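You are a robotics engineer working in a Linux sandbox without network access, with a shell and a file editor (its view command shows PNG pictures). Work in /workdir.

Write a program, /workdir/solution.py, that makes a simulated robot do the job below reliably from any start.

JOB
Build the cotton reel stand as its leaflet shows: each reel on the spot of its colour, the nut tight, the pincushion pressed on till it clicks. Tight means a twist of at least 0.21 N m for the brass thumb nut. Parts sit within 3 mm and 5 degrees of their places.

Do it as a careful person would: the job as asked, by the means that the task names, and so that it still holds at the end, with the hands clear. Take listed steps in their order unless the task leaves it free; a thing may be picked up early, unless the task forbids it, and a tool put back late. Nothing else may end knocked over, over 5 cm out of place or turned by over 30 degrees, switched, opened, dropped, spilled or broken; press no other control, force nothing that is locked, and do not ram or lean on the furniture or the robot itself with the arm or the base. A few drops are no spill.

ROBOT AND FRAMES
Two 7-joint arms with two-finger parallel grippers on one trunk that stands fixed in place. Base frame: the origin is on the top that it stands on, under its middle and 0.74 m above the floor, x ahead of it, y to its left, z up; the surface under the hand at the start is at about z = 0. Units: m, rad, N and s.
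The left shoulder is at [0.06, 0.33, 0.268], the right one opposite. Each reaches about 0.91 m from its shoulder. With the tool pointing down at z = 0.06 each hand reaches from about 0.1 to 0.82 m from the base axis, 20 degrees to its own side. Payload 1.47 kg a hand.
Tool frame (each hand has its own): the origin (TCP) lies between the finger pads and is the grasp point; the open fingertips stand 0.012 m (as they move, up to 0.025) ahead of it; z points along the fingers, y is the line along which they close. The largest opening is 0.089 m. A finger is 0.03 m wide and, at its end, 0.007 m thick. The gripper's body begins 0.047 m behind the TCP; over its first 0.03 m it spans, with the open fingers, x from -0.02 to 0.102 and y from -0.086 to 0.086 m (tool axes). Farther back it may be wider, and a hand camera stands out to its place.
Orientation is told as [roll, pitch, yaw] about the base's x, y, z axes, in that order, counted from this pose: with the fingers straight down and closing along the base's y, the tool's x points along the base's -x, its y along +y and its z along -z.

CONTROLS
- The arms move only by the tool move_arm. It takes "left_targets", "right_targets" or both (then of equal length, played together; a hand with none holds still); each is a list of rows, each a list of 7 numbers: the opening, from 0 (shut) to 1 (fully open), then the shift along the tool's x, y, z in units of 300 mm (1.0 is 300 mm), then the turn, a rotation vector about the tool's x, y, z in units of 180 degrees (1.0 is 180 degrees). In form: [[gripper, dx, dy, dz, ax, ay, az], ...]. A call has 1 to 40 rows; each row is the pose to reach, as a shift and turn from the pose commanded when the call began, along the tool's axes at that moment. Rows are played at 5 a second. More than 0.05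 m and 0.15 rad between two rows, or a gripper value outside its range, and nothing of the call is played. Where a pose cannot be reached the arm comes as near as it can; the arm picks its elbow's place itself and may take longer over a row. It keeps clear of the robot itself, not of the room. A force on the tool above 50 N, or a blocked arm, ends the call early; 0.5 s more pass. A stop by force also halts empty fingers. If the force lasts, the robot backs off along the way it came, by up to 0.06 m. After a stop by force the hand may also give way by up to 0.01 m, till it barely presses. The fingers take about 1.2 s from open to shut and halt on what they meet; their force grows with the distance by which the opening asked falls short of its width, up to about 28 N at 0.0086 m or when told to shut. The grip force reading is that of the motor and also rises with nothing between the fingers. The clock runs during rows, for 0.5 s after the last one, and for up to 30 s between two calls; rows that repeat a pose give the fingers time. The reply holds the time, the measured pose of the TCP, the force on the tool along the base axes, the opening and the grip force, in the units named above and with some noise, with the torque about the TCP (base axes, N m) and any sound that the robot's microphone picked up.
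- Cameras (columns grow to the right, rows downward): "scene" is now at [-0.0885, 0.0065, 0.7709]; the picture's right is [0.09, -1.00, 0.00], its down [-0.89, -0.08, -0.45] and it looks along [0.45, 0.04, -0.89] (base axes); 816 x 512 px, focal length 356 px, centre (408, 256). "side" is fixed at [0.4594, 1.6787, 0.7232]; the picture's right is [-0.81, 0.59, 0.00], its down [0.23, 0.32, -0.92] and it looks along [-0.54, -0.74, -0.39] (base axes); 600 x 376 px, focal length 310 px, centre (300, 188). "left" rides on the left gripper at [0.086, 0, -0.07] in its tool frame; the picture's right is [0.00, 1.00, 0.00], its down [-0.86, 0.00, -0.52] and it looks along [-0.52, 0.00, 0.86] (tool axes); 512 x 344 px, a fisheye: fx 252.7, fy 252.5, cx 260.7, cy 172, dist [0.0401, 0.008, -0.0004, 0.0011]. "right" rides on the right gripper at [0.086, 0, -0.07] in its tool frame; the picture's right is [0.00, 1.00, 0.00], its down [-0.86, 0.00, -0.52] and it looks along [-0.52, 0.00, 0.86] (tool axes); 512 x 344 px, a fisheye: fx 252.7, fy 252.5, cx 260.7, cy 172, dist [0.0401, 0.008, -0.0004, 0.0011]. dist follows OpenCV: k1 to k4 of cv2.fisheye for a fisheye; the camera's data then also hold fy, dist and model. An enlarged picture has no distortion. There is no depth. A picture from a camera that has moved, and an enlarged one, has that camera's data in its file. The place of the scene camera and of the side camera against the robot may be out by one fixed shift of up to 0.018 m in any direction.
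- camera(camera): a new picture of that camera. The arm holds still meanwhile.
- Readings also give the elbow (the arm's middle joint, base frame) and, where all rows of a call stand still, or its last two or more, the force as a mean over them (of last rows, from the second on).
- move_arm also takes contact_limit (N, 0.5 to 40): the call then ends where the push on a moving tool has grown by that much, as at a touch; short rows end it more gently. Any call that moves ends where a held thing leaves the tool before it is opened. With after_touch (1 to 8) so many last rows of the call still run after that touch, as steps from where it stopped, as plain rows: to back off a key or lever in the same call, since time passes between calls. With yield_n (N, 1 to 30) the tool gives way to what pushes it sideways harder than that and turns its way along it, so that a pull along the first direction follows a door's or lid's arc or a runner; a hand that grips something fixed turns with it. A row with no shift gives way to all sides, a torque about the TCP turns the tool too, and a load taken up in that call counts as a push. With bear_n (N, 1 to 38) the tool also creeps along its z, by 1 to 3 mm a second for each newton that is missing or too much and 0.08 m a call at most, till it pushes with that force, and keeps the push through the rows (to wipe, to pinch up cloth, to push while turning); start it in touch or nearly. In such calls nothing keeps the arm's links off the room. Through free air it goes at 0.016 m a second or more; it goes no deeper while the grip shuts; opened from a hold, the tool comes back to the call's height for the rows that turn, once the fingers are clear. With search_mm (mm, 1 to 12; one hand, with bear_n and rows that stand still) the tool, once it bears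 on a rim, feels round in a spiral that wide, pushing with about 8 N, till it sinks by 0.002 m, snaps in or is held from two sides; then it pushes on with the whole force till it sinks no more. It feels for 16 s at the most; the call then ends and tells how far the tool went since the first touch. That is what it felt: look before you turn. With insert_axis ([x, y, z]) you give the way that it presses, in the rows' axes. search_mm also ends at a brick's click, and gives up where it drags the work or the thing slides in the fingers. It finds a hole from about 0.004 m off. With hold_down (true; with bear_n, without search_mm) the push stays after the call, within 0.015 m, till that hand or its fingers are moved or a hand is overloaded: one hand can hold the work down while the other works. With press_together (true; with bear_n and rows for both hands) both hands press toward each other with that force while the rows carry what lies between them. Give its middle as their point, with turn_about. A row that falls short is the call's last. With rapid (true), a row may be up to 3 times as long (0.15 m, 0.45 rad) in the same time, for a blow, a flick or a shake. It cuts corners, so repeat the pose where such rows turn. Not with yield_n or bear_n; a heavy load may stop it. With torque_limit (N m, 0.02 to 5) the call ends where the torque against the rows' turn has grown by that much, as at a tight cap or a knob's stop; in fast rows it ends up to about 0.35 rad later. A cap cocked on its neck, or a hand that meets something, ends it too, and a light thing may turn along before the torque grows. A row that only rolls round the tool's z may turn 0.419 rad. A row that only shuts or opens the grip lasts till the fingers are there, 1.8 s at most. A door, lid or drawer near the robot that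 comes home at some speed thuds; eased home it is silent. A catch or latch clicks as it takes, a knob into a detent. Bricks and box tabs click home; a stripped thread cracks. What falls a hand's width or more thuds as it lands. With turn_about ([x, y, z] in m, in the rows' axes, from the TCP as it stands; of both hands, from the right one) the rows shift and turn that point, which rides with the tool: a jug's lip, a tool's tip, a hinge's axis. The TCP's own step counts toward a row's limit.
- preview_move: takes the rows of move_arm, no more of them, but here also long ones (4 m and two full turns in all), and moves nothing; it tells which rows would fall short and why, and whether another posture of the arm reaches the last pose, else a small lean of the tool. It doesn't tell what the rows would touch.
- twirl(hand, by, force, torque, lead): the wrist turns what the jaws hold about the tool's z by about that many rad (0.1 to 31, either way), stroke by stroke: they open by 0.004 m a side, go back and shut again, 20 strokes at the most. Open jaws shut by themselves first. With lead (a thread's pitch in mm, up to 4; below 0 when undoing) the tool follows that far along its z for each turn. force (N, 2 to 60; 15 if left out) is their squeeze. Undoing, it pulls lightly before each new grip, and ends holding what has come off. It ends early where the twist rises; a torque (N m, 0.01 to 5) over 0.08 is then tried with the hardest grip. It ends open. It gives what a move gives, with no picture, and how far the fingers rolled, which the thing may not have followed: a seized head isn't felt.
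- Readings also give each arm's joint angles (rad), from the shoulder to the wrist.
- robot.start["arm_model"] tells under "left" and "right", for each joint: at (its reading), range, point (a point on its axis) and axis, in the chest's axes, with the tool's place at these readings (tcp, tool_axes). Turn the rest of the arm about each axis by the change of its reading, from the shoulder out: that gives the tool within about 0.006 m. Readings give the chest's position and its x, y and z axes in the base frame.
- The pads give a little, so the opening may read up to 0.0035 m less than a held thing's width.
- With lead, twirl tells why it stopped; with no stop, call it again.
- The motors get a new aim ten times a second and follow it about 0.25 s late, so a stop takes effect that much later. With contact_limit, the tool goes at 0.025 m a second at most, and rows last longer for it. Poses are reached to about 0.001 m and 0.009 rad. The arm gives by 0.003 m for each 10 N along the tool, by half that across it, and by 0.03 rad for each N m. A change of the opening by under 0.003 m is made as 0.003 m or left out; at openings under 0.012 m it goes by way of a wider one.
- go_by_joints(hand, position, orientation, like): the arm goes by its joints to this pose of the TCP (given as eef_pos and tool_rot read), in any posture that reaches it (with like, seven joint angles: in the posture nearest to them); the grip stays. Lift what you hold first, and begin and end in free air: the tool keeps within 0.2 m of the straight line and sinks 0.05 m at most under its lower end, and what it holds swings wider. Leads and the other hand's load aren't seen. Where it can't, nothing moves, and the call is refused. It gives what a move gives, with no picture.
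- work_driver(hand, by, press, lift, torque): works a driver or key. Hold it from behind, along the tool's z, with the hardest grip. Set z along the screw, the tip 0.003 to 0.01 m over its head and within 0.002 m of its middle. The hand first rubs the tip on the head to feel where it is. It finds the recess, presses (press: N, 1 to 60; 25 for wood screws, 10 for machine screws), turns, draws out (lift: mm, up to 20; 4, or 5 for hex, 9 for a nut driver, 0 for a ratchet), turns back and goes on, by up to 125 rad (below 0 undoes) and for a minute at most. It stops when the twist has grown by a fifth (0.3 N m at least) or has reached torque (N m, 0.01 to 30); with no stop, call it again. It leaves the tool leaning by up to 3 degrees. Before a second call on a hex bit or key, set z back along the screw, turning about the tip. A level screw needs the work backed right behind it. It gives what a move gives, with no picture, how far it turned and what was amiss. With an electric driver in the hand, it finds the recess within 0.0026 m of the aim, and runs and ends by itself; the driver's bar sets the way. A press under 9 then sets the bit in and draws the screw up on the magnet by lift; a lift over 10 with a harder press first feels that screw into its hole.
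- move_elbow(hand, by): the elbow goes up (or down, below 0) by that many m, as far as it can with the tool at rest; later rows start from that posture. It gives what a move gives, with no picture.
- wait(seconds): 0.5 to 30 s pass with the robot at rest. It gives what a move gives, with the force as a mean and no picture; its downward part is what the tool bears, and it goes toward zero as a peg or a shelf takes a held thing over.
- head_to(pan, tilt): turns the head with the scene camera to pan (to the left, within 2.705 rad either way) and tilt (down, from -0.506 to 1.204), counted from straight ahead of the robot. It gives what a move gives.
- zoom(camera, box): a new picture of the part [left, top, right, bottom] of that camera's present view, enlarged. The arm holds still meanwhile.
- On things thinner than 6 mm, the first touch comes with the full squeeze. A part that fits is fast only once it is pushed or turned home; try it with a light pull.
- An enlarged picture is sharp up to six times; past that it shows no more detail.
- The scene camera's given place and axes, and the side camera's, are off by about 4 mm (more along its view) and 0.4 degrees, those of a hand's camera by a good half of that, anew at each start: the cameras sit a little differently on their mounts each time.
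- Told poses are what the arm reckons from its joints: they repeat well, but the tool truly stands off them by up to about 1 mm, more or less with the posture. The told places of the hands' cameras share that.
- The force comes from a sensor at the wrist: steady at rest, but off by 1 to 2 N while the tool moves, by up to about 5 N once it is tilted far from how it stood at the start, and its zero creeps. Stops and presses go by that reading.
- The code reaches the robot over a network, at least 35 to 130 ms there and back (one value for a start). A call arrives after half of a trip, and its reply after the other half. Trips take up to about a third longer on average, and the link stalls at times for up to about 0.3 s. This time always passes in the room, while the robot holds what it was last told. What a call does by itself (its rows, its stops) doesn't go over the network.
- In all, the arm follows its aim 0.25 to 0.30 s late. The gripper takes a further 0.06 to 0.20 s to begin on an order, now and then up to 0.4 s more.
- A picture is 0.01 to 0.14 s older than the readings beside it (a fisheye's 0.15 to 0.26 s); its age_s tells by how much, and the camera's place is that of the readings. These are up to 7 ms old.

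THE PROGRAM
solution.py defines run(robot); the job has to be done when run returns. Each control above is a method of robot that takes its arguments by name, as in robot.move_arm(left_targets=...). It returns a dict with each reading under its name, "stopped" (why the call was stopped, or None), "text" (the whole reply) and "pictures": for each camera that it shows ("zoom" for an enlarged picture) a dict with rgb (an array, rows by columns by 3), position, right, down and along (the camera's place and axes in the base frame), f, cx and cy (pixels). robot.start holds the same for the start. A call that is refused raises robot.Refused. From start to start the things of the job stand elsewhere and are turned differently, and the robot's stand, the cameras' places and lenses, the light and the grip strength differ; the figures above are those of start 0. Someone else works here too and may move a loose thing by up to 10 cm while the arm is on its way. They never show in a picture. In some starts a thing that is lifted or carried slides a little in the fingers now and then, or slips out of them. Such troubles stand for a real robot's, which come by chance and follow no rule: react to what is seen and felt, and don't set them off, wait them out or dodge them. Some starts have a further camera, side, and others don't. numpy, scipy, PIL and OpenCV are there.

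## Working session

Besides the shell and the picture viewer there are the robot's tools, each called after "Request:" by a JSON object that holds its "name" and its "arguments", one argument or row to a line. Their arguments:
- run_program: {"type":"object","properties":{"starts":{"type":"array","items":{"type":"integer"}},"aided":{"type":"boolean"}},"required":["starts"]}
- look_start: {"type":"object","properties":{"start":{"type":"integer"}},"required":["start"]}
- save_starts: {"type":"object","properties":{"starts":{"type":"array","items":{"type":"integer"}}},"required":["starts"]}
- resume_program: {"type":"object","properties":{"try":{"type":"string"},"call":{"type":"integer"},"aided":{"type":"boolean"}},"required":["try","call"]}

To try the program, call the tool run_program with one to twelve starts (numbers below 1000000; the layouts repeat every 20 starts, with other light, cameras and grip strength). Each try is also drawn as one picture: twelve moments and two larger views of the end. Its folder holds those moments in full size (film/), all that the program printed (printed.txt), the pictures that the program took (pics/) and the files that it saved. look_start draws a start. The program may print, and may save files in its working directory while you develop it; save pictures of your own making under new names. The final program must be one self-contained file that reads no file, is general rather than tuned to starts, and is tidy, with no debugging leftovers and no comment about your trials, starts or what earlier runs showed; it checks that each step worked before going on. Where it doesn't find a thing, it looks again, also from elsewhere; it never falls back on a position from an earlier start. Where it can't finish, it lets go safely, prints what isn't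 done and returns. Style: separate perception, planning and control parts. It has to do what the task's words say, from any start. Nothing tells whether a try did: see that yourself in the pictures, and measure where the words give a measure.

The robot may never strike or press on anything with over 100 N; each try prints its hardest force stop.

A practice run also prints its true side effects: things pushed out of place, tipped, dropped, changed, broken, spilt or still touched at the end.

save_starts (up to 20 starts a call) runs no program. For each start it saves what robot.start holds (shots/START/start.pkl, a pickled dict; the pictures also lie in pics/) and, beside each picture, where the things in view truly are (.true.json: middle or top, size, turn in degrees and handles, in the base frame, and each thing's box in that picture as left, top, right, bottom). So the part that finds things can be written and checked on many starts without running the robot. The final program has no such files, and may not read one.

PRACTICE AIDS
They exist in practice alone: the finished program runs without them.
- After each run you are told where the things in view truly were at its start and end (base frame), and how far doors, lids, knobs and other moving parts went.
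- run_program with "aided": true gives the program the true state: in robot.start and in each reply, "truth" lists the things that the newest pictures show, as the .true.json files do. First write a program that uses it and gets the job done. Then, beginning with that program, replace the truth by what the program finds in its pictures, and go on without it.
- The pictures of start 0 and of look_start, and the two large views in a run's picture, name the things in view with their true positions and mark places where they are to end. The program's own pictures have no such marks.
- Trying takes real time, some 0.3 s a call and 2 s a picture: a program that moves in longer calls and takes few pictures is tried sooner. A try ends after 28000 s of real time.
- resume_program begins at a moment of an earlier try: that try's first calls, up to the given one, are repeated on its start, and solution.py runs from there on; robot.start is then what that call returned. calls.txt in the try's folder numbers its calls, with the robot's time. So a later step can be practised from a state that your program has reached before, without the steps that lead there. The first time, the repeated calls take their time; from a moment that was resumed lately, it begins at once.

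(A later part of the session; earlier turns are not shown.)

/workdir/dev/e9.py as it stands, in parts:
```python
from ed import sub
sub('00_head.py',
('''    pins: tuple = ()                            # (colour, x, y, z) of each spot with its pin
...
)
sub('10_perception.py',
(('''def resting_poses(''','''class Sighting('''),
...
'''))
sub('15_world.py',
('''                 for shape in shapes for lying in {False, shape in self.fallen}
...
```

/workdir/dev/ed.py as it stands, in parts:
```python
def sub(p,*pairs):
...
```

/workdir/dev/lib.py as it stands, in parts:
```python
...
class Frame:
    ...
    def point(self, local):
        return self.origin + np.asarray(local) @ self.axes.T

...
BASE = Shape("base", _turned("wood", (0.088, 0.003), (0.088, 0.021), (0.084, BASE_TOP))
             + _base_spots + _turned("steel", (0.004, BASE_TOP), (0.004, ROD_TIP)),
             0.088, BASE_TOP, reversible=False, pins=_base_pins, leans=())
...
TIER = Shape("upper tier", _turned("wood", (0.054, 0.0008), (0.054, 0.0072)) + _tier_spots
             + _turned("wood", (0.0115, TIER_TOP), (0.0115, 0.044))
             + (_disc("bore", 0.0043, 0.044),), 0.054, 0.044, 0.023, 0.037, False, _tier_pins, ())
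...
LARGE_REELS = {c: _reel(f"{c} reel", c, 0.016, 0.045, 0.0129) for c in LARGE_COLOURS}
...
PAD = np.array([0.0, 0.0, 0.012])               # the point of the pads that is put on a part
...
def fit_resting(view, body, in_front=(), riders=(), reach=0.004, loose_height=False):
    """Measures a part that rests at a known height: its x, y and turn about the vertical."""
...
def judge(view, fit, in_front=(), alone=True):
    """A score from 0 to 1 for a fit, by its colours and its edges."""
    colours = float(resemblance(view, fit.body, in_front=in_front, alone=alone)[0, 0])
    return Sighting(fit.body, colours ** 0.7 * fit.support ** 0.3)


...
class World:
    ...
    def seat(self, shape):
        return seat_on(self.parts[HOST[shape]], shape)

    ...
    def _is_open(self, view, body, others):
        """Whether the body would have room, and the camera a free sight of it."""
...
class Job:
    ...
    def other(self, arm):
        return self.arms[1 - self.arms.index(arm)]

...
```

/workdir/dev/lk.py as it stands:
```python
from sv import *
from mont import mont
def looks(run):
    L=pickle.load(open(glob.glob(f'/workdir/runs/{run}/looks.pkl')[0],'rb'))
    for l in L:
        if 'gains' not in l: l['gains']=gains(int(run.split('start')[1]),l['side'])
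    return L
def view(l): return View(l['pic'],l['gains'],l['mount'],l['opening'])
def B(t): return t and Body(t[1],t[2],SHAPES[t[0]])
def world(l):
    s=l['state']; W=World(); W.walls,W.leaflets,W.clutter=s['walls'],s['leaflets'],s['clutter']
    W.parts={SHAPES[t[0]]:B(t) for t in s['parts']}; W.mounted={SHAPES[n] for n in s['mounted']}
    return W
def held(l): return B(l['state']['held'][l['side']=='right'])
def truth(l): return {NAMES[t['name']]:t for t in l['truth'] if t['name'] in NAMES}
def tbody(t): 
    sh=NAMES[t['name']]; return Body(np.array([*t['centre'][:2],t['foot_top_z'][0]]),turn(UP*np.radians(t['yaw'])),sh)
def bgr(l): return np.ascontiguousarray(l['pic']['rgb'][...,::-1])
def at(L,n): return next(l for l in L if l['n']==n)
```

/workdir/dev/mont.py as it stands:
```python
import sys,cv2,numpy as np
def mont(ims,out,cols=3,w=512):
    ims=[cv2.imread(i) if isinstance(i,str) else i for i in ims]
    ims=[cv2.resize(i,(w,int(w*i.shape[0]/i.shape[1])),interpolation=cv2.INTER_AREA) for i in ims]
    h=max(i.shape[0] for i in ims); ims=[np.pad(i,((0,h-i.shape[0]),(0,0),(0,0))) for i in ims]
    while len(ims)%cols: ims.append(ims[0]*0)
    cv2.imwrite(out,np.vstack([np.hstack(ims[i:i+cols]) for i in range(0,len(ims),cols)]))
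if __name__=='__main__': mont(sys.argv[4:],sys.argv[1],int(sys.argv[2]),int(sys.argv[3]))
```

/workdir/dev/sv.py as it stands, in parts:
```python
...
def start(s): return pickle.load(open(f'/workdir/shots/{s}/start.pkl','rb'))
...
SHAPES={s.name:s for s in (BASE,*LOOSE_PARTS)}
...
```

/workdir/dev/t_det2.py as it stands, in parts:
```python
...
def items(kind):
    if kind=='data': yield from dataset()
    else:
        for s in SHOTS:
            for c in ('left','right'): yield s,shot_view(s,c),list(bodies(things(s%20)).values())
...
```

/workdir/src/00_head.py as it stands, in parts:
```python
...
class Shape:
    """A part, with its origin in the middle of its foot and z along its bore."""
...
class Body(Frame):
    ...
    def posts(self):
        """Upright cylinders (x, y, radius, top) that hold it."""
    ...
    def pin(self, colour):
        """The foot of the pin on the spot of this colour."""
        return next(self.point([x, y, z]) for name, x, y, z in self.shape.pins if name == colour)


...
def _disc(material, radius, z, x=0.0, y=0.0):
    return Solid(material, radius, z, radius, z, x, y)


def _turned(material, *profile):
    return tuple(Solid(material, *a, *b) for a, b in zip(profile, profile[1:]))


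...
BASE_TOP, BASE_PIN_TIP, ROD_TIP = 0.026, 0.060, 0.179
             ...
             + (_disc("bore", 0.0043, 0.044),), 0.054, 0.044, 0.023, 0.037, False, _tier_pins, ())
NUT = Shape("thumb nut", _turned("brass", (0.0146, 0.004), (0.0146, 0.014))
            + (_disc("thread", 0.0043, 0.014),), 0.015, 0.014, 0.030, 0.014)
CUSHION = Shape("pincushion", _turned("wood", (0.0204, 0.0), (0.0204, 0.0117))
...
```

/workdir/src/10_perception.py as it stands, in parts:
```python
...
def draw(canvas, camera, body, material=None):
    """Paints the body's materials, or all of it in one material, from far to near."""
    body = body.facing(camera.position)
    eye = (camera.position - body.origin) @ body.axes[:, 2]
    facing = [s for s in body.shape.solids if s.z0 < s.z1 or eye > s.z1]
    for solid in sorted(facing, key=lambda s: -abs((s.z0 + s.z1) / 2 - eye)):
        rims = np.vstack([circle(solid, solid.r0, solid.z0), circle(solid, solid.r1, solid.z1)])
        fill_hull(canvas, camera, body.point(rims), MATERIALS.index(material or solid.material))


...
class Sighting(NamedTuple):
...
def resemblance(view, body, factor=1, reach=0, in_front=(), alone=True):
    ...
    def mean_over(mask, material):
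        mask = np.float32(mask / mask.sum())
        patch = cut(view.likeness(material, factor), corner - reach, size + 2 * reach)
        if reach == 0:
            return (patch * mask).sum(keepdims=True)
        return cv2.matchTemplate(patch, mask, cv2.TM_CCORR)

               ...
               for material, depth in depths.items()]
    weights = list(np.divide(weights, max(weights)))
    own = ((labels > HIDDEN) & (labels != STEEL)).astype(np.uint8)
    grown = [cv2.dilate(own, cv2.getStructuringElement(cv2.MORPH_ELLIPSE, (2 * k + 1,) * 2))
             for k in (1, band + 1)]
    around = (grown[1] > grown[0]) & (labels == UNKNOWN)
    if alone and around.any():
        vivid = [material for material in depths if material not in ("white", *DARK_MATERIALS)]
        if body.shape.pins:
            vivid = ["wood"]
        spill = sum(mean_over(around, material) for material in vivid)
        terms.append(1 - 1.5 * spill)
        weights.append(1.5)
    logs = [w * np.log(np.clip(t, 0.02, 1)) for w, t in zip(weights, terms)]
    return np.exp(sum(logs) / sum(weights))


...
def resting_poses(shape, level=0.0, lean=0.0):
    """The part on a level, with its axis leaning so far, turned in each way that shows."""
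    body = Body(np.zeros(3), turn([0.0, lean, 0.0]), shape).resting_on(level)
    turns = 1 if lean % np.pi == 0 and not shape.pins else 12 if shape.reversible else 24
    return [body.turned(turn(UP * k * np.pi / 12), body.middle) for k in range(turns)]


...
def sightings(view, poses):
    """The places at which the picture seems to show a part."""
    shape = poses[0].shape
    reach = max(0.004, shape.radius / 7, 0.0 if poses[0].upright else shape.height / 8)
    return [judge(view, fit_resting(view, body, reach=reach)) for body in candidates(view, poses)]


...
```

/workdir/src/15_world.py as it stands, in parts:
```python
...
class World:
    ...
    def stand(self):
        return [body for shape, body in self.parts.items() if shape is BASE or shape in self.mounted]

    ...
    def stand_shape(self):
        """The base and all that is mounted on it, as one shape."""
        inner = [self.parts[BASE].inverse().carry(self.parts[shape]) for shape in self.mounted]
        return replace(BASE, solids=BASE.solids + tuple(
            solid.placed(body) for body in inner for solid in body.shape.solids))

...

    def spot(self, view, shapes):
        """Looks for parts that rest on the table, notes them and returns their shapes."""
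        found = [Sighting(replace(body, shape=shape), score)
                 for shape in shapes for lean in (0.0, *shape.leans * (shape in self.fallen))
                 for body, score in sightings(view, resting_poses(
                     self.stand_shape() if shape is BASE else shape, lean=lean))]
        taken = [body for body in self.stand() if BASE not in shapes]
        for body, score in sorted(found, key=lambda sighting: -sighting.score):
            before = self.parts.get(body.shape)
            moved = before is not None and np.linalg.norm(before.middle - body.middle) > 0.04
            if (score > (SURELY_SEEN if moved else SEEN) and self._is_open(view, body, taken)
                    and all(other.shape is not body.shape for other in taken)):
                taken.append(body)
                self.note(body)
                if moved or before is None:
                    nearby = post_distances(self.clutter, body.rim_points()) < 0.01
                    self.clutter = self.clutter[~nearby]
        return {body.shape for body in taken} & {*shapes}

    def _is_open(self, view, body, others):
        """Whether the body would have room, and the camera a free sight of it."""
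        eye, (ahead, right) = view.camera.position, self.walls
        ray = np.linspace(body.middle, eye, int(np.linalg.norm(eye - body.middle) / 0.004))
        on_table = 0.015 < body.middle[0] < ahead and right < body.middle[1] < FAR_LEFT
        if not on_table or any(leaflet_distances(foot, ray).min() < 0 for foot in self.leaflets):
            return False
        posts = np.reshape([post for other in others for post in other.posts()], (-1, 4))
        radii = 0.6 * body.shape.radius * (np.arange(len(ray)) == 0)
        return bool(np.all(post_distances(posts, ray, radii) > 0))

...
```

```bash
cd /workdir && sed -n '/\[17[0-9] /,/\[23[0-9] /p' runs/022_start32/trace.txt | cut -c1-220 | head -50; echo ....; sed -n '/\[59[0-9] /,/\[641 /p' runs/022_start32/trace.txt | cut -c1-220| head -40; echo ....;  sed -n '/\[829 /,$p' runs/022_start32/trace.txt | cut -c1-220
```

```text
[175  294.7]     seen red reel [107.4, 240.0, 15.0] lean 90 true ([109.0, 238.0, 15.0], 90)
[181  320.4] == aside red reel
[187  333.3] grasp left tilt 0.58 yaw 108 [0.086  0.2331 0.015 ]
[188  333.3]     seen red reel [107.8, 238.4, 15.0] lean 90 true ([109.0, 238.0, 15.0], 90)
[191  343.5]     measure red reel sup 0.37 n 159 d [2.0, -0.3, -1.3] rot [0.0, -0.0, 0.4]
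[191  343.5] !! MISHAP the red reel is not between the fingers
[198  353.8] == mount red reel
[198  353.8] == aside red reel
[207  366.4] grasp left tilt 0.58 yaw 107 [0.0863 0.2318 0.015 ]
[208  366.4]     seen red reel [107.7, 238.7, 15.0] lean 90 true ([109.0, 238.0, 15.0], 90)
[211  376.2]     measure red reel sup 0.4 n 146 d [1.9, -0.5, -1.2] rot [0.0, -0.0, -0.1]
[211  376.2] !! MISHAP the red reel is not between the fingers
[218  386.3] == mount red reel
[218  386.3] == aside red reel
[227  398.2] grasp left tilt 0.58 yaw 107 [0.0861 0.2323 0.015 ]
[228  398.2]     seen red reel [107.6, 238.7, 15.0] lean 90 true ([109.0, 238.0, 15.0], 90)
[231  407.9]     measure red reel sup 0.43 n 170 d [2.8, -0.8, -1.8] rot [0.0, -0.0, 0.4]
....
[591  951.4] == mount upper tier
[597  962.7] grasp right tilt -0.3 yaw 45 [ 0.1828 -0.228   0.    ]
[601  967.5]     measure upper ti sup 0.02 n 198 d [-0.9, 2.2, -0.3] rot [0.0, 0.0, 3.1]
[601  967.5] !! MISHAP the upper tier is not between the fingers
[604  972.9] == mount upper tier
[607  990.4] grasp right tilt -0.3 yaw 45 [ 0.1825 -0.2274 -0.    ]
[608  990.4] !! MISHAP things round the upper tier have moved
[611  995.9] == mount upper tier
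[620 1026.9] grasp left tilt 0.3 yaw -150 [ 0.1976 -0.2757 -0.    ]
[624 1032.2]     measure upper ti sup 0.57 n 216 d [0.4, -0.1, -0.1] rot [0.0, 0.0, 0.1]
[626 1033.8]     measure upper ti sup 0.93 n 192 d [-0.2, -0.2, 0.1] rot [0.0, 0.0, 0.1]
[631 1045.1]     line_up upper ti sup 0.96 n 192 d [-0.2, -0.0, 0.5] rot [0.1, 0.1, -0.0]
[631 1045.1]     track base sup 0.7 n 1437 d [0.0, 0.2, 0.0] rot [0.0, 0.0, -0.1]
[636 1053.2]     confirm upper ti sup 0.88 n 235 d [-0.5, 0.0, -0.8] rot [0.0, 0.0, 0.8]
[636 1053.2]     judge 0.93
[641 1061.2] == squared 0.0141
....
[829 1384.1] == TWIST -0.0248
[839 1394.0]     track upper ti sup 0.81 n 973 d [0.6, 0.0, 0.0] rot [0.0, 0.0, -0.0]
[846 1402.7]     track upper ti sup 0.67 n 983 d [0.2, 0.1, 0.0] rot [0.0, 0.0, 0.8]
[852 1411.0] == squared -0.1355
[852 1411.0] == TWISTED -0.1355
[852 1411.0] == mount thumb nut
[855 1416.0] grasp right tilt -0.0 yaw 45 [ 0.4026 -0.3102  0.    ]
[859 1420.2]     measure thumb nu sup 0.91 n 99 d [1.3, -0.2, 0.0] rot [0.0, 0.0, 0.0]
[861 1422.1]     measure thumb nu sup 0.95 n 86 d [0.5, 1.1, -0.0] rot [0.0, 0.0, 0.0]
[864 1425.5] == DROP thumb nut at [ 0.402  -0.3107  0.1739] dbase 0.3795
[865 1426.9] !! MISHAP dropped on purpose
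[868 1431.3] == mount thumb nut
[868 1431.3] == search ['thumb nut']
[880 1439.7]     seen thumb nut [455.8, -348.2, 13.6] lean 90 true ([461.0, -352.0, 7.0], 180)
[889 1458.0] grasp right tilt 0.6 yaw 155 [ 0.4622 -0.3511  0.0136]
[890 1458.0]     seen thumb nut [463.6, -351.3, 7.0] lean 0 true ([461.0, -352.0, 7.0], 180)
[893 1462.7]     measure thumb nu sup 0.42 n 99 d [7.9, -0.1, -5.2] rot [0.0, 0.0, 0.0]
[893 1462.7] !! MISHAP the thumb nut is not between the fingers
[896 1468.0] == mount thumb nut
[899 1472.3] grasp right tilt -0.0 yaw 150 [ 0.4636 -0.3513  0.    ]
[900 1472.3]     seen thumb nut [461.2, -350.3, 7.0] lean 0 true ([461.0, -352.0, 7.0], 180)
[903 1476.6]     measure thumb nu sup 0.43 n 100 d [1.5, -0.5, 0.0] rot [0.0, 0.0, 0.0]
[903 1476.6] !! MISHAP the thumb nut is not between the fingers
[906 1482.1] == mount thumb nut
[909 1486.5] grasp right tilt -0.0 yaw 150 [ 0.4612 -0.3503  0.    ]
[910 1486.5]     seen thumb nut [461.5, -350.5, 7.0] lean 0 true ([461.0, -352.0, 7.0], 180)
[913 1490.8]     measure thumb nu sup 0.48 n 100 d [1.0, -0.4, 0.0] rot [0.0, 0.0, 0.0]
[915 1492.3]     measure thumb nu sup 0.55 n 86 d [0.6, -0.1, 0.0] rot [0.0, 0.0, 0.0]
[922 1501.0]     line_up thumb nu sup 0.64 n 90 d [-3.4, 0.0, 6.7] rot [5.4, 3.2, -0.0]
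[922 1501.0]     track upper ti sup 0.78 n 772 d [-0.3, 0.8, 0.0] rot [0.0, 0.0, 0.0]
[924 1504.1]   * move_arm {'contact_limit': 10.0} [0.2239, 0.0286, 0.2048] F [0.1, 0.4, -0.5] open 0.0297 right joints allow a turn about the tool's z of: [0.873, -5.411] | stopped in row 3 (right hand): the force on the
[925 1509.8]   * move_arm {'bear_n': 8, 'search_mm': 3, 'insert_axis': [-0.11052925895164951, 0.00064672732143877, 0.9938726601830694]} [0.2221, 0.0285, 0.1751] F [0.4, -0.1, 0.8] open 0.0297 right joints allow a turn ab
[929 1513.8]     confirm thumb nu sup 0.45 n 102 d [-0.9, -0.6, -3.1] rot [0.0, 0.0, 0.0]
[929 1513.8]     judge 0.67
[939 1527.9]     track upper ti sup 0.73 n 899 d [0.7, -0.9, 0.0] rot [0.0, 0.0, -0.2]
[946 1536.3]     track upper ti sup 0.78 n 924 d [-0.6, 0.1, 0.0] rot [0.0, 0.0, -2.9]
[946 1536.3] !! MISHAP the upper tier is still turned
[957 1551.6]     track upper ti sup 0.79 n 888 d [-0.0, -0.0, 0.0] rot [0.0, 0.0, 0.0]
[964 1560.2]     track upper ti sup 0.8 n 903 d [0.1, 0.1, 0.0] rot [0.0, 0.0, -2.8]
[964 1560.2] !! MISHAP the upper tier is still turned
[975 1575.5]     track upper ti sup 0.79 n 897 d [-0.2, -0.1, 0.0] rot [0.0, 0.0, -0.0]
[982 1584.1]     track upper ti sup 0.8 n 915 d [0.2, -0.1, 0.0] rot [0.0, 0.0, -2.4]
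[982 1584.1] !! MISHAP the upper tier is still turned
[993 1599.2]     track upper ti sup 0.8 n 896 d [0.2, 0.0, 0.0] rot [0.0, 0.0, -0.0]
[1000 1607.7]     track upper ti sup 0.75 n 918 d [-0.1, 0.1, 0.0] rot [0.0, 0.0, -2.5]
[1000 1607.7] !! MISHAP the upper tier is still turned
[1004 1615.0] end cpu 401
```

```bash
cd /workdir && cat dev/t_v.py; cat dev/sv.py | head -60; cat build.sh; ls dev
```

```text
from lk import *
import sys
ims=[]
for a in sys.argv[1:]:
    run,n,name=a.split(':'); l=at(looks(run),int(n)); v=view(l); W=world(l)
    sh=next(s for s in SHAPES.values() if name in s.name); b=W.parts[sh]
    im=bgr(l).copy()
    for u in visible_rims(v,b,())[1]: cv2.circle(im,tuple(np.int32(u*16)),16,(0,255,0),-1,shift=4)
    cv2.putText(im,a,(2,14),0,.5,(0,255,255)); ims.append(im)
mont(ims,'/tmp/m.png',3,460)
from lib import *
import pickle,glob
from layouts import things
np.set_printoptions(precision=4,suppress=True,linewidth=200)
from functools import lru_cache
from types import SimpleNamespace
@lru_cache(None)
def start(s): return pickle.load(open(f'/workdir/shots/{s}/start.pkl','rb'))
@lru_cache(None)
def gains(s,cam): return white_balance(start(s)['pictures'][cam]['rgb'])
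class FakeLink:
    def __init__(s,pics,st): s.pics=list(pics); s.robot=SimpleNamespace(start=start(st))
    def picture(s,*a): return s.pics.pop(0)
def survey(s):
    d=pickle.load(open(sorted(glob.glob(f'/workdir/runs/*_start{s}/survey.pkl'))[-1],'rb'))
    whole=View(d['pics'][0],gains(s,'scene')); h=Head(FakeLink(d['pics'],s))
    return d,whole,h.view_of(h.look_closely(np.array([(0,0,0),(.5,.5,0)])))
if __name__=='__main__':
    from mont import mont
    mont([survey(s)[2].rgb[...,::-1].astype(np.uint8) for s in (0,1,10,19)],'/tmp/m.png',2,1000)
NAMES={'reel stand base':BASE,'turned column':COLUMN,'upper tier':TIER,'brass thumb nut':NUT,'pincushion':CUSHION,**{f'{c} cotton reel':s for c,s in LARGE_REELS.items()},**{f'small {c} cotton reel':s for c,s in SMALL_REELS.items()}}
def bodies(T): return {NAMES[n].name:Body(np.array([*t['centre'][:2],0.]),turn(UP*np.radians(t['yaw'])),NAMES[n]) for n,t in T.items() if n in NAMES}
STARTS=(1,2,3,4,5,10,11,15,16,19)
SHAPES={s.name:s for s in (BASE,*LOOSE_PARTS)}
def overlay(v,body,k=4,border=12,in_front=(),edges=True):
    c,sz=frame_round(v.camera,body,border); m=sz.max(); c=c+(sz-m)//2
    im=cv2.warpAffine(np.clip(v.rgb[...,::-1],0,255).astype(np.uint8),np.float32([[k,0,-k*c[0]+(k-1)/2],[0,k,-k*c[1]+(k-1)/2]]),(int(m*k),int(m*k)),flags=cv2.INTER_CUBIC)
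    if edges:
        for u in visible_rims(v,body,in_front)[1]: cv2.circle(im,tuple(np.int32(((u-c)*k+(k-1)/2)*16)),16,(0,255,0),-1,shift=4)
    return im
def handpics(s):
    d=pickle.load(open(sorted(glob.glob(f'/workdir/runs/*_start{s}/survey.pkl'))[-1],'rb'))
    return [(side,tag,View(p,gains(s,side),opening=op),bodies(T)) for side,tag,op,p,T in d['hand']]

SHOTS=list(range(20))+list(range(100,120))
def pinhole(p,f=260,size=(640,440)):
    K=np.array([[p['f'],0,p['cx']-.5],[0,p['fy'],p['cy']-.5],[0,0,1]]); P=np.array([[f,0,size[0]/2-.5],[0,f,size[1]/2-.5],[0,0,1.]])
    m1,m2=cv2.fisheye.initUndistortRectifyMap(K,np.array(p['dist'],float),np.eye(3),P,size,cv2.CV_32FC1)
    return dict(p,rgb=cv2.remap(p['rgb'],m1,m2,cv2.INTER_CUBIC),f=f,cx=size[0]/2,cy=size[1]/2)
def shot_view(s,cam):
    p=start(s)['pictures'][cam]
    if cam=='scene': return View(p,gains(s,cam))
    return View(pinhole(p),gains(s,cam),opening=.0888)
#!/bin/bash
cd /workdir; cat src/*.py > dev/lib.py; cat src/*.py "$@" > solution.py; python3 -m py_compile solution.py; wc -l solution.py; date
base.py
clutter0.pkl
clutter1.pkl
clutter10.pkl
clutter11.pkl
clutter15.pkl
clutter16.pkl
clutter19.pkl
clutter2.pkl
clutter3.pkl
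clutter4.pkl
clutter5.pkl
colours.pkl
data.py
drop.py
e1.py
e10.py
e2.py
e3.py
e4.py
e5.py
e6.py
e7.py
e8.py
e9.py
ed.py
fixL.npy
g1.py
g2.py
g3.py
g4.py
layouts.py
lib.py
lk.py
log.py
mont.py
mounts.pkl
p1.py
probe_run.py
profile_run.py
s1.py
s2.py
show.py
sv.py
t_a.py
t_arm.py
t_b.py
t_cal.py
t_cases.py
t_col.py
t_colplot.py
t_conf.py
t_det.py
t_det2.py
t_dim.py
t_feas.py
t_fp.py
t_job.py
t_ly2.py
t_lying.py
t_mem.py
t_ov.py
t_park.py
t_probe.py
t_prof.py
t_prof2.py
t_rest.py
t_room.py
t_self.py
t_v.py
t_wb.py
t_wb2.py
t_why.py
t_why2.py
t_world.py
vis0.py
```

```bash
cd /workdir/dev && python3 t_v.py 022_start32:191:red 022_start32:601:tier 022_start32:608:tier 022_start32:893:nut 022_start32:903:nut 022_start32:922:nut 022_start25:157:red 022_start25:193:red 022_start29:325:yellow
```

```text
(no output)
```

View /tmp/m.png

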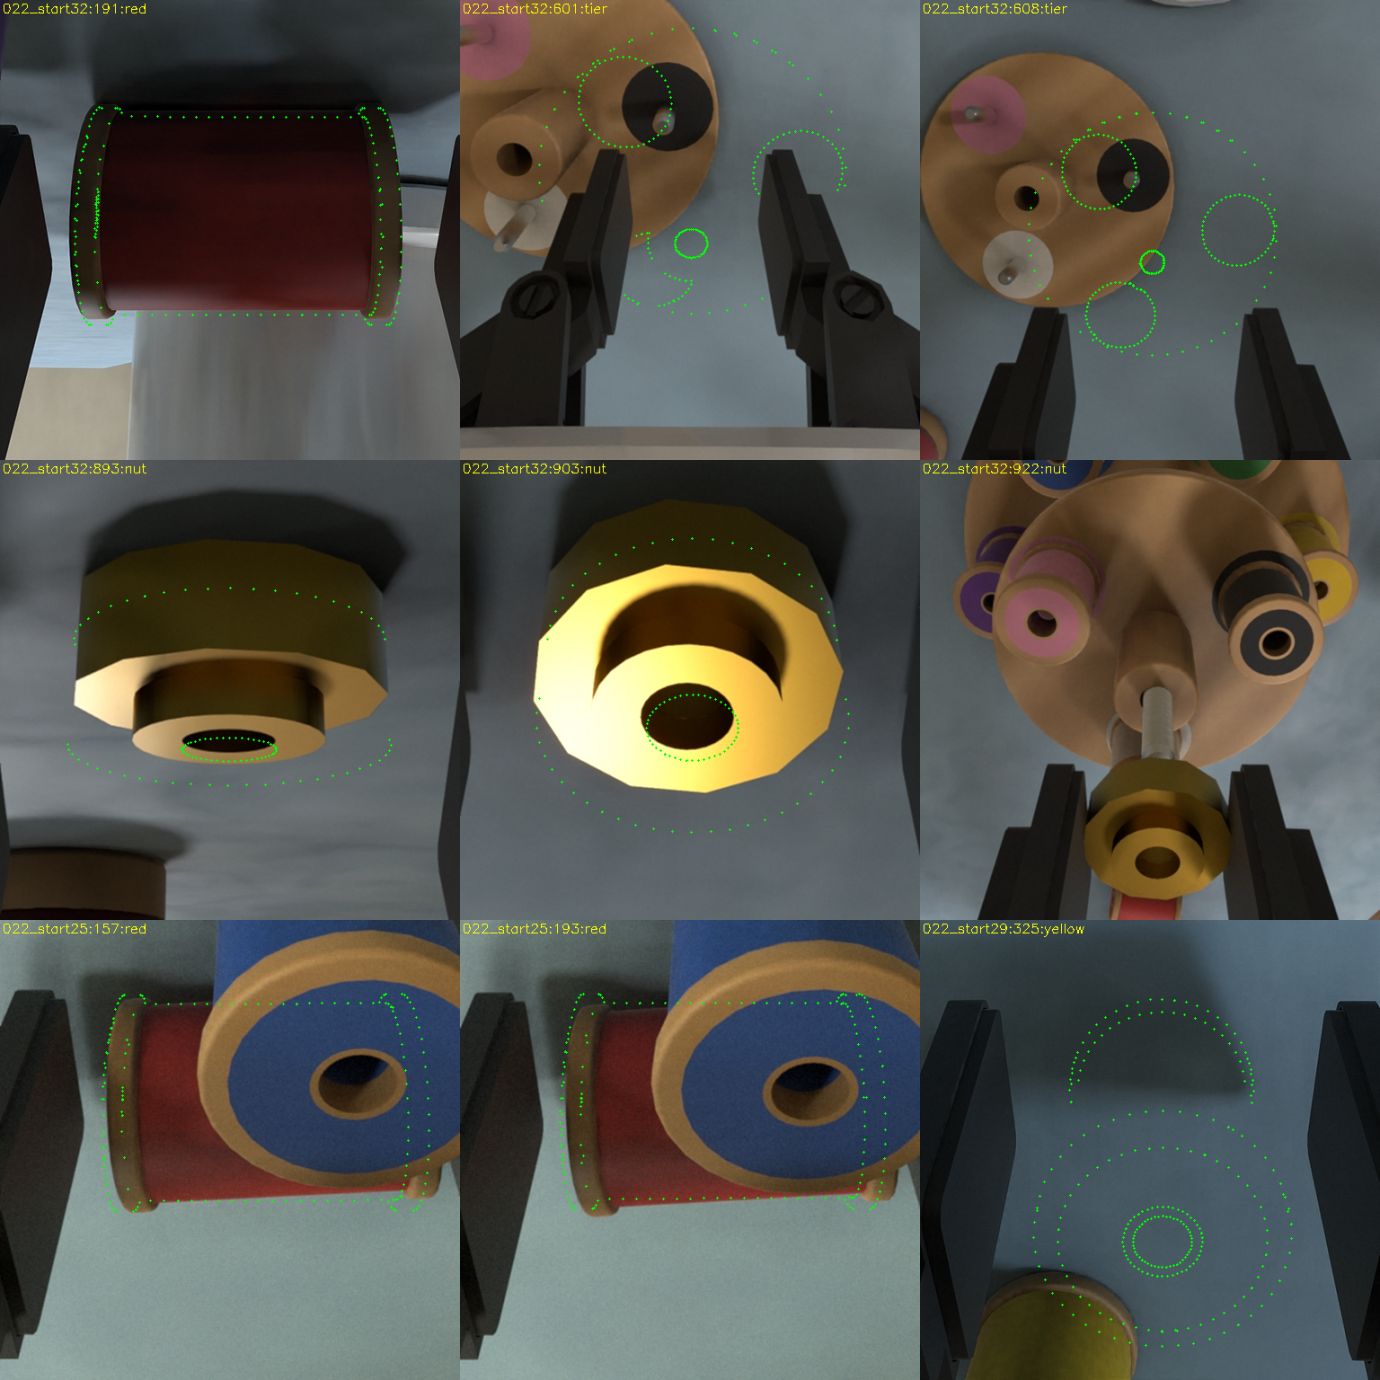

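```bash
cd /workdir/dev && cat > /tmp/q.py <<'E'
from lk import *
L=looks('022_start25')
for n in (551,555,560,565):
    l=at(L,n); v=view(l); print(n,l['tag'],v.tool.origin,round(v.tool.yaw,3),l['state']['joints'])
W=world(at(L,555)); print(W.parts[BASE].origin,W.seat(LARGE_REELS['purple']).origin)
print(start(5)['arm_model']['left']['range'])
E
PYTHONPATH=. python3 /tmp/q.py; ls ../runs/022_start25/pics | tail -3; ls ../runs/022_start25/film
```

```text
711_zoom.png
724_zoom.json
724_zoom.png
00_0s.png
01_47s.png
02_103s.png
03_205s.png
04_288s.png
05_415s.png
06_551s.png
07_659s.png
08_749s.png
09_888s.png
10_995s.png
11_1068s.pngTraceback (most recent call last):
  File "/tmp/q.py", line 1, in <module>
    from lk import *
  File "/workdir/dev/lk.py", line 1, in <module>
    from sv import *
  File "/workdir/dev/sv.py", line 1, in <module>
    from lib import *
  File "/workdir/dev/lib.py", line 14, in <module>
    import cv2
ModuleNotFoundError: No module named 'cv2'
```

```bash
cd /workdir && cat > solution.py <<'E'
import numpy as np
def run(robot):
    s = robot.start
    print(s['text'])
    g = 0.0
    r = robot.preview_move(left_targets=[[g, 0, 0, 0.013/0.3, 0, 0, 0]])
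    print('PREVIEW', r['text'])
    r = robot.move_arm(left_targets=[[g, 0, 0, 0.013/0.3, 0, 0, 0]]*3)
    print('DOWN', r['text'])
    r = robot.preview_move(left_targets=[[g, 0, 0, -k*0.03/0.3, 0, 0, 0] for k in (1,2,3)])
    print('PREVIEW', r['text'])
    r = robot.move_arm(left_targets=[[g, 0, 0, -k*0.03/0.3, 0, 0, 0] for k in (1,2,3,3,3)])
    print('UP', r['text'])
E
```

```text
(no output)
```

Request:
{"name": "resume_program", "arguments": {
  "try": "022_start25",
  "call": 555
}}

```text
start 25: the program ran to its end; ended at 883 s after 4 calls; force stops 0; side effects: reel purple is still touched; picture: runs/023_start25/film.png
truly, at the start (base frame, m): reel stand base middle [0.276, 0.058, 0.09], turned 74.0 degrees; red cotton reel middle [0.164, 0.265, 0.023], turned -7.0 degrees; orange cotton reel middle [0.465, 0.032, 0.023], turned -122.0 degrees; yellow cotton reel middle [0.401, 0.216, 0.023], turned -78.0 degrees; green cotton reel middle [0.461, 0.122, 0.023], turned -76.0 degrees; blue cotton reel middle [0.412, 0.364, 0.023], turned -122.0 degrees; purple cotton reel middle [0.458, 0.197, 0.023], turned -30.0 degrees; small white cotton reel middle [0.261, -0.144, 0.016], turned -107.0 degrees; small black cotton reel middle [0.117, 0.042, 0.016], turned 80.0 degrees; small pink cotton reel middle [0.179, -0.214, 0.016], turned 102.0 degrees; turned column middle [0.234, 0.358, 0.04], turned 28.0 degrees; upper tier middle [0.466, -0.214, 0.022], turned -169.0 degrees; brass thumb nut middle [0.456, -0.1, 0.007], turned -174.0 degrees; pincushion middle [0.324, -0.284, 0.019], turned -137.0 degrees; reel stand leaflet middle [0.628, 0.091, 0.133], turned -88.0 degrees; red peg middle [0.401, 0.58, 0.065], turned 90.0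 degrees
truly, at the end (base frame, m): reel stand base middle [0.276, 0.058, 0.09], turned 74.0 degrees; red cotton reel middle [0.384, 0.364, 0.015], turned -156.0 degrees; orange cotton reel middle [0.232, 0.104, 0.049], turned 38.0 degrees; yellow cotton reel middle [0.214, 0.042, 0.049], turned 113.0 degrees; green cotton reel middle [0.337, 0.051, 0.049], turned -49.0 degrees; blue cotton reel middle [0.32, 0.013, 0.049], turned -68.0 degrees; purple cotton reel middle [0.338, 0.074, 0.178], turned -23.0 degrees; small white cotton reel middle [0.261, -0.144, 0.016], turned -107.0 degrees; small black cotton reel middle [0.117, 0.042, 0.016], turned 80.0 degrees; small pink cotton reel middle [0.179, -0.214, 0.016], turned 102.0 degrees; turned column middle [0.276, 0.059, 0.066], turned 26.0 degrees; upper tier middle [0.466, -0.214, 0.022], turned -169.0 degrees; brass thumb nut middle [0.456, -0.1, 0.007], turned -174.0 degrees; pincushion middle [0.324, -0.284, 0.019], turned -137.0 degrees; reel stand leaflet middle [0.628, 0.091, 0.133], turned -88.0 degrees
2.14 times; it has an f, cx and cy of its own
PREVIEW every row is in reach
DOWN time_s: 881.1
left_eef_pos: [0.3389, 0.0733, 0.1071]
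left_tool_rot: [0.0, 0.002, -2.356]
left_force: [-2.3, 3.9, 11.4]
left_mean force: [-2.39, 3.81, 11.12]
left_ft_torque: [-0.07, 0.1, -0.03]
left_opening: 0.0295
left_finger_force: 27.7
left_joint angles: [0.297, -0.113, 0.452, 2.539, 0.073, 0.705, 1.475]
left_elbow: [0.0671, 0.304, 0.5643]
right_eef_pos: [0.3178, -0.4099, 0.4917]
right_tool_rot: [-0.002, 0.002, 2.618]
right_force: [0.3, 0.2, -0.7]
right_mean force: [0.33, 0.22, -0.67]
right_ft_torque: [-0.02, 0.03, -0.01]
right_opening: 0.0396
right_finger_force: 0.0
right_joint angles: [-0.293, -0.525, -0.005, 1.744, 0.0, 1.92, 0.225]
right_elbow: [-0.0371, -0.3011, 0.548]
left joints allow a turn about the tool's z of: [4.538, -1.571]
chest position: [0.0001, -0.0, 0.268]
chest axes: [[1.0, 0.0, 0.0001], [0.0, 1.0, 0.0], [-0.0001, 0.0, 1.0]]
head pan, tilt: [-0.122, 1.1]
PREVIEW every row is in reach
UP time_s: 882.7
left_eef_pos: [0.3374, 0.0736, 0.1916]
left_tool_rot: [-0.002, 0.004, -2.356]
left_force: [0.4, 0.6, -0.8]
left_mean force: [0.01, 0.87, -0.24]
left_ft_torque: [-0.07, 0.03, -0.01]
left_opening: 0.0295
left_finger_force: 27.8
left_joint angles: [0.307, -0.288, 0.417, 2.421, 0.134, 0.991, 1.422]
left_elbow: [0.018, 0.321, 0.563]
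right_eef_pos: [0.3179, -0.4098, 0.4917]
right_tool_rot: [-0.002, 0.002, 2.618]
right_force: [0.2, 0.2, -0.7]
right_mean force: [0.34, 0.22, -0.64]
right_ft_torque: [-0.03, 0.03, -0.01]
right_opening: 0.0396
right_finger_force: 0.1
right_joint angles: [-0.293, -0.525, -0.005, 1.744, 0.0, 1.92, 0.225]
right_elbow: [-0.0371, -0.3011, 0.548]
left joints allow a turn about the tool's z of: [4.712, -2.269]
chest position: [0.0001, -0.0, 0.268]
chest axes: [[1.0, 0.0, 0.0], [0.0, 1.0, 0.0], [0.0, 0.0, 1.0]]
head pan, tilt: [-0.122, 1.1]
```

```bash
cd /workdir && ./build.sh >/dev/null; cd dev && echo $PYTHONPATH; cat > t_q.py <<'E'
from lk import *
L=looks('022_start32')
for l in L:
    if l['n']>625 and l['tag'] in('stand_over','square_tier','line_up','inspect'):
        T=truth(l); W=world(l)
        print(l['n'],l['tag'],'est base',round(np.degrees(W.parts[BASE].yaw),1),'tier',round(np.degrees(W.parts[TIER].yaw),1),'true',[T[s]['yaw'] if s in T else None for s in (BASE,TIER)])
E
python3 t_q.py
cat > t_m.py <<'E'
from lk import *
import sys
for run in sys.argv[1:]:
    out=[]
    for l in looks(run):
        if l['tag']!='measure_between_fingers': continue
        v=view(l); W=world(l)
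        p=v.tool.point(PAD)
        b=min((b for s,b in W.parts.items() if s is not BASE and s not in W.mounted),key=lambda b:np.linalg.norm(b.middle-p))
        eye=v.camera.position
        front=[o for o in W.parts.values() if o is not b and np.linalg.norm(o.middle-eye)<np.linalg.norm(b.middle-eye)]
        f0=fit_resting(v,b); f=fit_resting(v,b,front); s=judge(v,f,front,alone=False).score
        if f0.support<0.62 or s<0.7 or f.support<f0.support-0.03: print(run,l['n'],b.shape.name,'up' if b.upright else 'ly','sup',round(f0.support,2),round(f.support,2),'score',round(s,2),len(front),np.round(1000*(f.body.origin-b.origin),1))
        out.append(s)
    print(run,len(out),np.round(np.percentile(out,[5,25,50]),2))
E
python3 t_m.py 022_start25 022_start29 022_start32 021_start13 021_start2 021_start4 021_start7
```

```text
631 line_up est base 93.3 tier -7.7 true [93.0, 93.0]
636 inspect est base 93.2 tier 93.2 true [93.0, 94.0]
689 line_up est base 93.2 tier 94.0 true [93.0, 94.0]
694 inspect est base 93.2 tier 92.3 true [93.0, 94.0]
697 inspect est base 93.2 tier 92.3 true [93.0, 94.0]
756 line_up est base 93.2 tier 92.3 true [93.0, 94.0]
761 inspect est base 93.2 tier 92.9 true [93.0, 93.0]
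821 line_up est base 93.2 tier 92.9 true [93.0, 93.0]
826 inspect est base 93.2 tier 91.8 true [93.0, 93.0]
839 stand_over est base 93.2 tier 91.8 true [93.0, 93.0]
846 square_tier est base 93.2 tier 84.6 true [93.0, 86.0]
922 line_up est base 93.2 tier 85.4 true [93.0, 86.0]
929 inspect est base 93.2 tier 85.5 true [93.0, 86.0]
939 stand_over est base 93.2 tier 85.5 true [93.0, 86.0]
946 square_tier est base 93.2 tier 93.2 true [93.0, 91.0]
957 stand_over est base 93.2 tier 90.3 true [93.0, 91.0]
964 square_tier est base 93.2 tier 93.2 true [93.0, 91.0]
975 stand_over est base 93.2 tier 90.4 true [93.0, 91.0]
982 square_tier est base 93.2 tier 93.2 true [93.0, 91.0]
993 stand_over est base 93.2 tier 90.8 true [93.0, 91.0]
1000 square_tier est base 93.2 tier 93.2 true [93.0, 92.0]
022_start25 157 red reel ly sup 0.37 0.59 score 0.75 1 [ 2.9 -0.1  0. ]
022_start25 193 red reel ly sup 0.38 0.57 score 0.73 1 [ 2.  -0.5  0. ]
022_start25 28 [0.76 0.85 0.92]
022_start29 82 column up sup 0.66 0.66 score 0.68 1 [ 0.2 -0.2  0. ]
022_start29 206 red reel ly sup 0.61 0.61 score 0.81 3 [ 1.5 -1.   0. ]
022_start29 325 yellow reel up sup 0.01 0.01 score 0.02 0 [-4.6 -5.5  0. ]
022_start29 584 purple reel ly sup 0.52 0.59 score 0.78 4 [-1.2 -1.2  0. ]
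022_start29 45 [0.79 0.88 0.93]
022_start32 191 red reel ly sup 0.37 0.37 score 0.68 3 [ 1.  -2.2  0. ]
022_start32 211 red reel ly sup 0.4 0.4 score 0.69 3 [ 1.2 -2.   0. ]
022_start32 231 red reel ly sup 0.43 0.43 score 0.71 3 [ 1.7 -3.   0. ]
022_start32 353 yellow reel ly sup 0.54 0.54 score 0.81 1 [0.5 0.3 0. ]
022_start32 377 yellow reel ly sup 0.45 0.45 score 0.71 1 [ 4.3 -4.5  0. ]
022_start32 579 purple reel ly sup 0.71 0.71 score 0.66 0 [-0.7 -0.9  0. ]
022_start32 601 upper tier up sup 0.02 0.02 score 0.05 0 [-0.9  2.2  0. ]
022_start32 624 upper tier up sup 0.57 0.57 score 0.83 1 [0.3 0.2 0. ]
022_start32 893 thumb nut up sup 0.42 0.42 score 0.44 0 [ 8.2 -4.6  0. ]
022_start32 903 thumb nut up sup 0.43 0.43 score 0.38 0 [ 1.5 -0.3  0. ]
022_start32 913 thumb nut up sup 0.48 0.48 score 0.42 0 [ 1.1 -0.2  0. ]
022_start32 915 thumb nut up sup 0.55 0.55 score 0.45 0 [ 0.6 -0.2  0. ]
022_start32 52 [0.43 0.83 0.91]
021_start13 284 yellow reel ly sup 0.58 0.58 score 0.79 2 [-1.8  2.8  0. ]
021_start13 746 thumb nut up sup 0.8 0.8 score 0.64 0 [0.2 0.4 0. ]
021_start13 748 thumb nut up sup 0.81 0.81 score 0.66 0 [0.1 0.  0. ]
021_start13 849 pincushion up sup 0.0 0.0 score 0.01 0 [-4.6  3.4  0. ]
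021_start13 898 pincushion up sup 0.82 0.82 score 0.61 0 [0.5 0.  0. ]
021_start13 900 pincushion up sup 0.78 0.78 score 0.59 0 [0.5 0.  0. ]
021_start13 41 [0.61 0.85 0.91]
021_start2 227 orange reel ly sup 0.52 0.52 score 0.76 2 [-3.8 -0.7  0. ]
021_start2 229 orange reel ly sup 0.62 0.62 score 0.8 2 [-3.4 -0.6  0. ]
021_start2 387 green reel ly sup 0.49 0.49 score 0.72 0 [-1.6 -3.   0. ]
021_start2 402 green reel ly sup 0.51 0.51 score 0.74 0 [-1.1 -2.4  0. ]
021_start2 418 green reel ly sup 0.48 0.48 score 0.7 0 [-1.5 -3.7  0. ]
021_start2 522 blue reel ly sup 0.44 0.44 score 0.68 2 [ 1.4 -2.   0. ]
021_start2 545 blue reel ly sup 0.48 0.48 score 0.7 2 [ 1.6 -1.8  0. ]
021_start2 547 blue reel ly sup 0.5 0.5 score 0.71 2 [ 1.9 -2.   0. ]
021_start2 749 small white reel up sup 0.59 0.59 score 0.75 1 [-0.3 -0.2  0. ]
021_start2 788 small white reel up sup 0.59 0.59 score 0.76 1 [-0.2 -0.2  0. ]
021_start2 952 small pink reel ly sup 0.48 0.48 score 0.72 0 [1.3 1.8 0. ]
021_start2 954 small pink reel ly sup 0.55 0.55 score 0.76 1 [2.5 1.2 0. ]
021_start2 982 thumb nut up sup 0.69 0.69 score 0.46 0 [0.4 0.3 0. ]
021_start2 984 thumb nut up sup 0.74 0.74 score 0.49 0 [ 0.2 -0.2  0. ]
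021_start2 1019 thumb nut up sup 0.71 0.71 score 0.49 0 [ 0.1 -0.1  0. ]
021_start2 1021 thumb nut up sup 0.74 0.74 score 0.5 0 [-0.1  0.4  0. ]
021_start2 48 [0.49 0.74 0.86]
021_start4 2 [0.88 0.9  0.92]
021_start7 307 yellow reel ly sup 0.47 0.47 score 0.72 1 [-4.3  5.4  0. ]
021_start7 317 yellow reel ly sup 0.45 0.45 score 0.71 1 [4.6 3.4 0. ]
021_start7 327 yellow reel ly sup 0.5 0.5 score 0.76 1 [-3.2  3.6  0. ]
021_start7 329 yellow reel ly sup 0.56 0.56 score 0.79 1 [-3.7  3.7  0. ]
021_start7 541 small white reel up sup 0.0 0.0 score 0.0 0 [0. 0. 0.]
021_start7 37 [0.71 0.85 0.92]
```

```bash
cd /workdir/dev && cp -r ../src /tmp/src_022 && cat > /tmp/e.py <<'E'
import sys; sys.path.insert(0,'/workdir/dev')
from ed import sub
sub('00_head.py',
('''NUT = Shape("thumb nut", _turned("brass", (0.0146, 0.004), (0.0146, 0.014))
            + (_disc("thread", 0.0043, 0.014),), 0.015, 0.014, 0.030, 0.014)''',
'''NUT = Shape("thumb nut", _turned("brass", (0.009, 0.0), (0.009, 0.004))
            + _turned("brass", (0.0146, 0.004), (0.0146, 0.014))
            + (_disc("thread", 0.0043, 0.0), _disc("thread", 0.0043, 0.014)),
            0.015, 0.014, 0.030, 0.014, False, leans=(np.pi / 2, np.pi))'''))
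sub('10_perception.py',
('''    facing = [s for s in body.shape.solids if s.z0 < s.z1 or eye > s.z1]
''','''    facing = [s for s in body.shape.solids if s.z0 < s.z1 or (eye > s.z1 if s.z1 else eye < 0)]
'''),
('''        if body.shape.pins:
            vivid = ["wood"]
        spill = sum(mean_over(around, material) for material in vivid)
''','''        if body.shape.pins:
            vivid = ["wood"]
        spill = sum(mean_over(around, material) for material in vivid
                    if material != "wood" or body.bottom < BASE_TOP / 2)
'''))
sub('15_world.py',
(('    def spot(self, view, shapes):','        taken = [body for body in self.stand() if BASE not in shapes]'),
'''    def decks(self):
        """The z of each level top of the stand, with the part that it belongs to."""
        return {body.pin(body.shape.pins[0][0])[2]: body for body in self.stand() if body.shape.pins}

    def ways_to_rest(self, shape):
        """Lists of the poses in which a part may be found; a fallen one also on the stand."""
        if shape is BASE or shape not in self.fallen:
            return [resting_poses(self.stand_shape() if shape is BASE else shape)]
        return [resting_poses(shape, level, lean)
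                for level in (0.0, *self.decks()) for lean in (0.0, *shape.leans)]

    def spot(self, view, shapes):
        """Looks for parts, notes them and returns their shapes."""
        found = [Sighting(replace(body, shape=shape), score)
                 for shape in shapes for poses in self.ways_to_rest(shape)
                 for body, score in sightings(view, poses)]
'''),
('''        """Whether the body would have room, and the camera a free sight of it."""
''','''        """Whether the body would have support and room, and the camera a free sight of it."""
        if body.bottom > 0.005 and not any(
                abs(body.bottom - level) < 0.005
                and np.linalg.norm((body.middle - deck.origin)[:2]) < deck.shape.radius
                for level, deck in self.decks().items()):
            return False
'''),
('''        posts = np.reshape([post for other in others for post in other.posts()], (-1, 4))
''','''        posts = np.reshape([post for other in others for post in other.posts()
                            if post[3] > body.bottom + 0.005], (-1, 4))
'''))
E
python3 /tmp/e.py; cat ed.py; sed -n '/def decks/,/def track/p' ../src/15_world.py
```

```text
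def sub(p,*pairs):
    p='/workdir/src/'+p
    s=open(p).read()
    for a,b in pairs:
        if isinstance(a,tuple):
            assert s.count(a[0])==1,(p,a,s.count(a[0]))
            i=s.index(a[0]); j=s.index(a[1],i) if a[1] else len(s); s=s[:i]+b+s[j:]
        else:
            assert s.count(a)==1,(p,a,s.count(a))
            s=s.replace(a,b)
    open(p,'w').write(s)
    def decks(self):
        """The z of each level top of the stand, with the part that it belongs to."""
        return {body.pin(body.shape.pins[0][0])[2]: body for body in self.stand() if body.shape.pins}

    def ways_to_rest(self, shape):
        """Lists of the poses in which a part may be found; a fallen one also on the stand."""
        if shape is BASE or shape not in self.fallen:
            return [resting_poses(self.stand_shape() if shape is BASE else shape)]
        return [resting_poses(shape, level, lean)
                for level in (0.0, *self.decks()) for lean in (0.0, *shape.leans)]

    def spot(self, view, shapes):
        """Looks for parts, notes them and returns their shapes."""
        found = [Sighting(replace(body, shape=shape), score)
                 for shape in shapes for poses in self.ways_to_rest(shape)
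                 for body, score in sightings(view, poses)]
        taken = [body for body in self.stand() if BASE not in shapes]
        for body, score in sorted(found, key=lambda sighting: -sighting.score):
            before = self.parts.get(body.shape)
            moved = before is not None and np.linalg.norm(before.middle - body.middle) > 0.04
            if (score > (SURELY_SEEN if moved else SEEN) and self._is_open(view, body, taken)
                    and all(other.shape is not body.shape for other in taken)):
                taken.append(body)
                self.note(body)
                if moved or before is None:
                    nearby = post_distances(self.clutter, body.rim_points()) < 0.01
                    self.clutter = self.clutter[~nearby]
        return {body.shape for body in taken} & {*shapes}

    def _is_open(self, view, body, others):
        """Whether the body would have support and room, and the camera a free sight of it."""
        if body.bottom > 0.005 and not any(
                abs(body.bottom - level) < 0.005
                and np.linalg.norm((body.middle - deck.origin)[:2]) < deck.shape.radius
                for level, deck in self.decks().items()):
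            return False
        eye, (ahead, right) = view.camera.position, self.walls
        ray = np.linspace(body.middle, eye, int(np.linalg.norm(eye - body.middle) / 0.004))
        on_table = 0.015 < body.middle[0] < ahead and right < body.middle[1] < FAR_LEFT
        if not on_table or any(leaflet_distances(foot, ray).min() < 0 for foot in self.leaflets):
            return False
        posts = np.reshape([post for other in others for post in other.posts()
                            if post[3] > body.bottom + 0.005], (-1, 4))
        radii = 0.6 * body.shape.radius * (np.arange(len(ray)) == 0)
        return bool(np.all(post_distances(posts, ray, radii) > 0))

    def track(self, view, host, held=None):
```

```bash
cd /workdir && ./build.sh >/dev/null; cd dev && cat > t_s.py <<'E'
from lk import *
import sys,time
for run in sys.argv[1:]:
    lost=[]
    for l in looks(run):
        if l['tag']=='survey': lost=l['lost']
        elif l['tag']!='sweep': continue
        if not lost: continue
        v=view(l); W=world(l); T=truth(l); t0=time.time()
        for name in lost:
            sh=SHAPES[name]; W.fallen={sh}
            if sh is BASE: continue
            F=[(s,b) for poses in W.ways_to_rest(sh) for b,s in sightings(v,poses) if s>0.45 and W._is_open(v,b,W.stand())]
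            F.sort(key=lambda x:-x[0]); t=T.get(sh)
            if l['tag']=='sweep' and not F: continue
            err=lambda b: t and round(1000*np.linalg.norm(b.middle-t['centre']))
            print(run,l['n'],l['tag'],name,'true',t and (round(t['centre'][2]*1000),t['tilt']),[(round(s,2),round(b.bottom*1000),round(np.degrees(np.arccos(b.axes[2,2]))),err(b)) for s,b in F[:4]],round(time.time()-t0),flush=True)
E
(python3 t_s.py 022_start25 022_start29 021_start7 > /tmp/a.txt &  python3 t_s.py 022_start32 021_start13 021_start2 > /tmp/b.txt; wait); cat /tmp/a.txt /tmp/b.txt
```

```text
Still running in the background as job /tmp/bash_jobs.1000/6a3de5cb379f (pid 22599).
```

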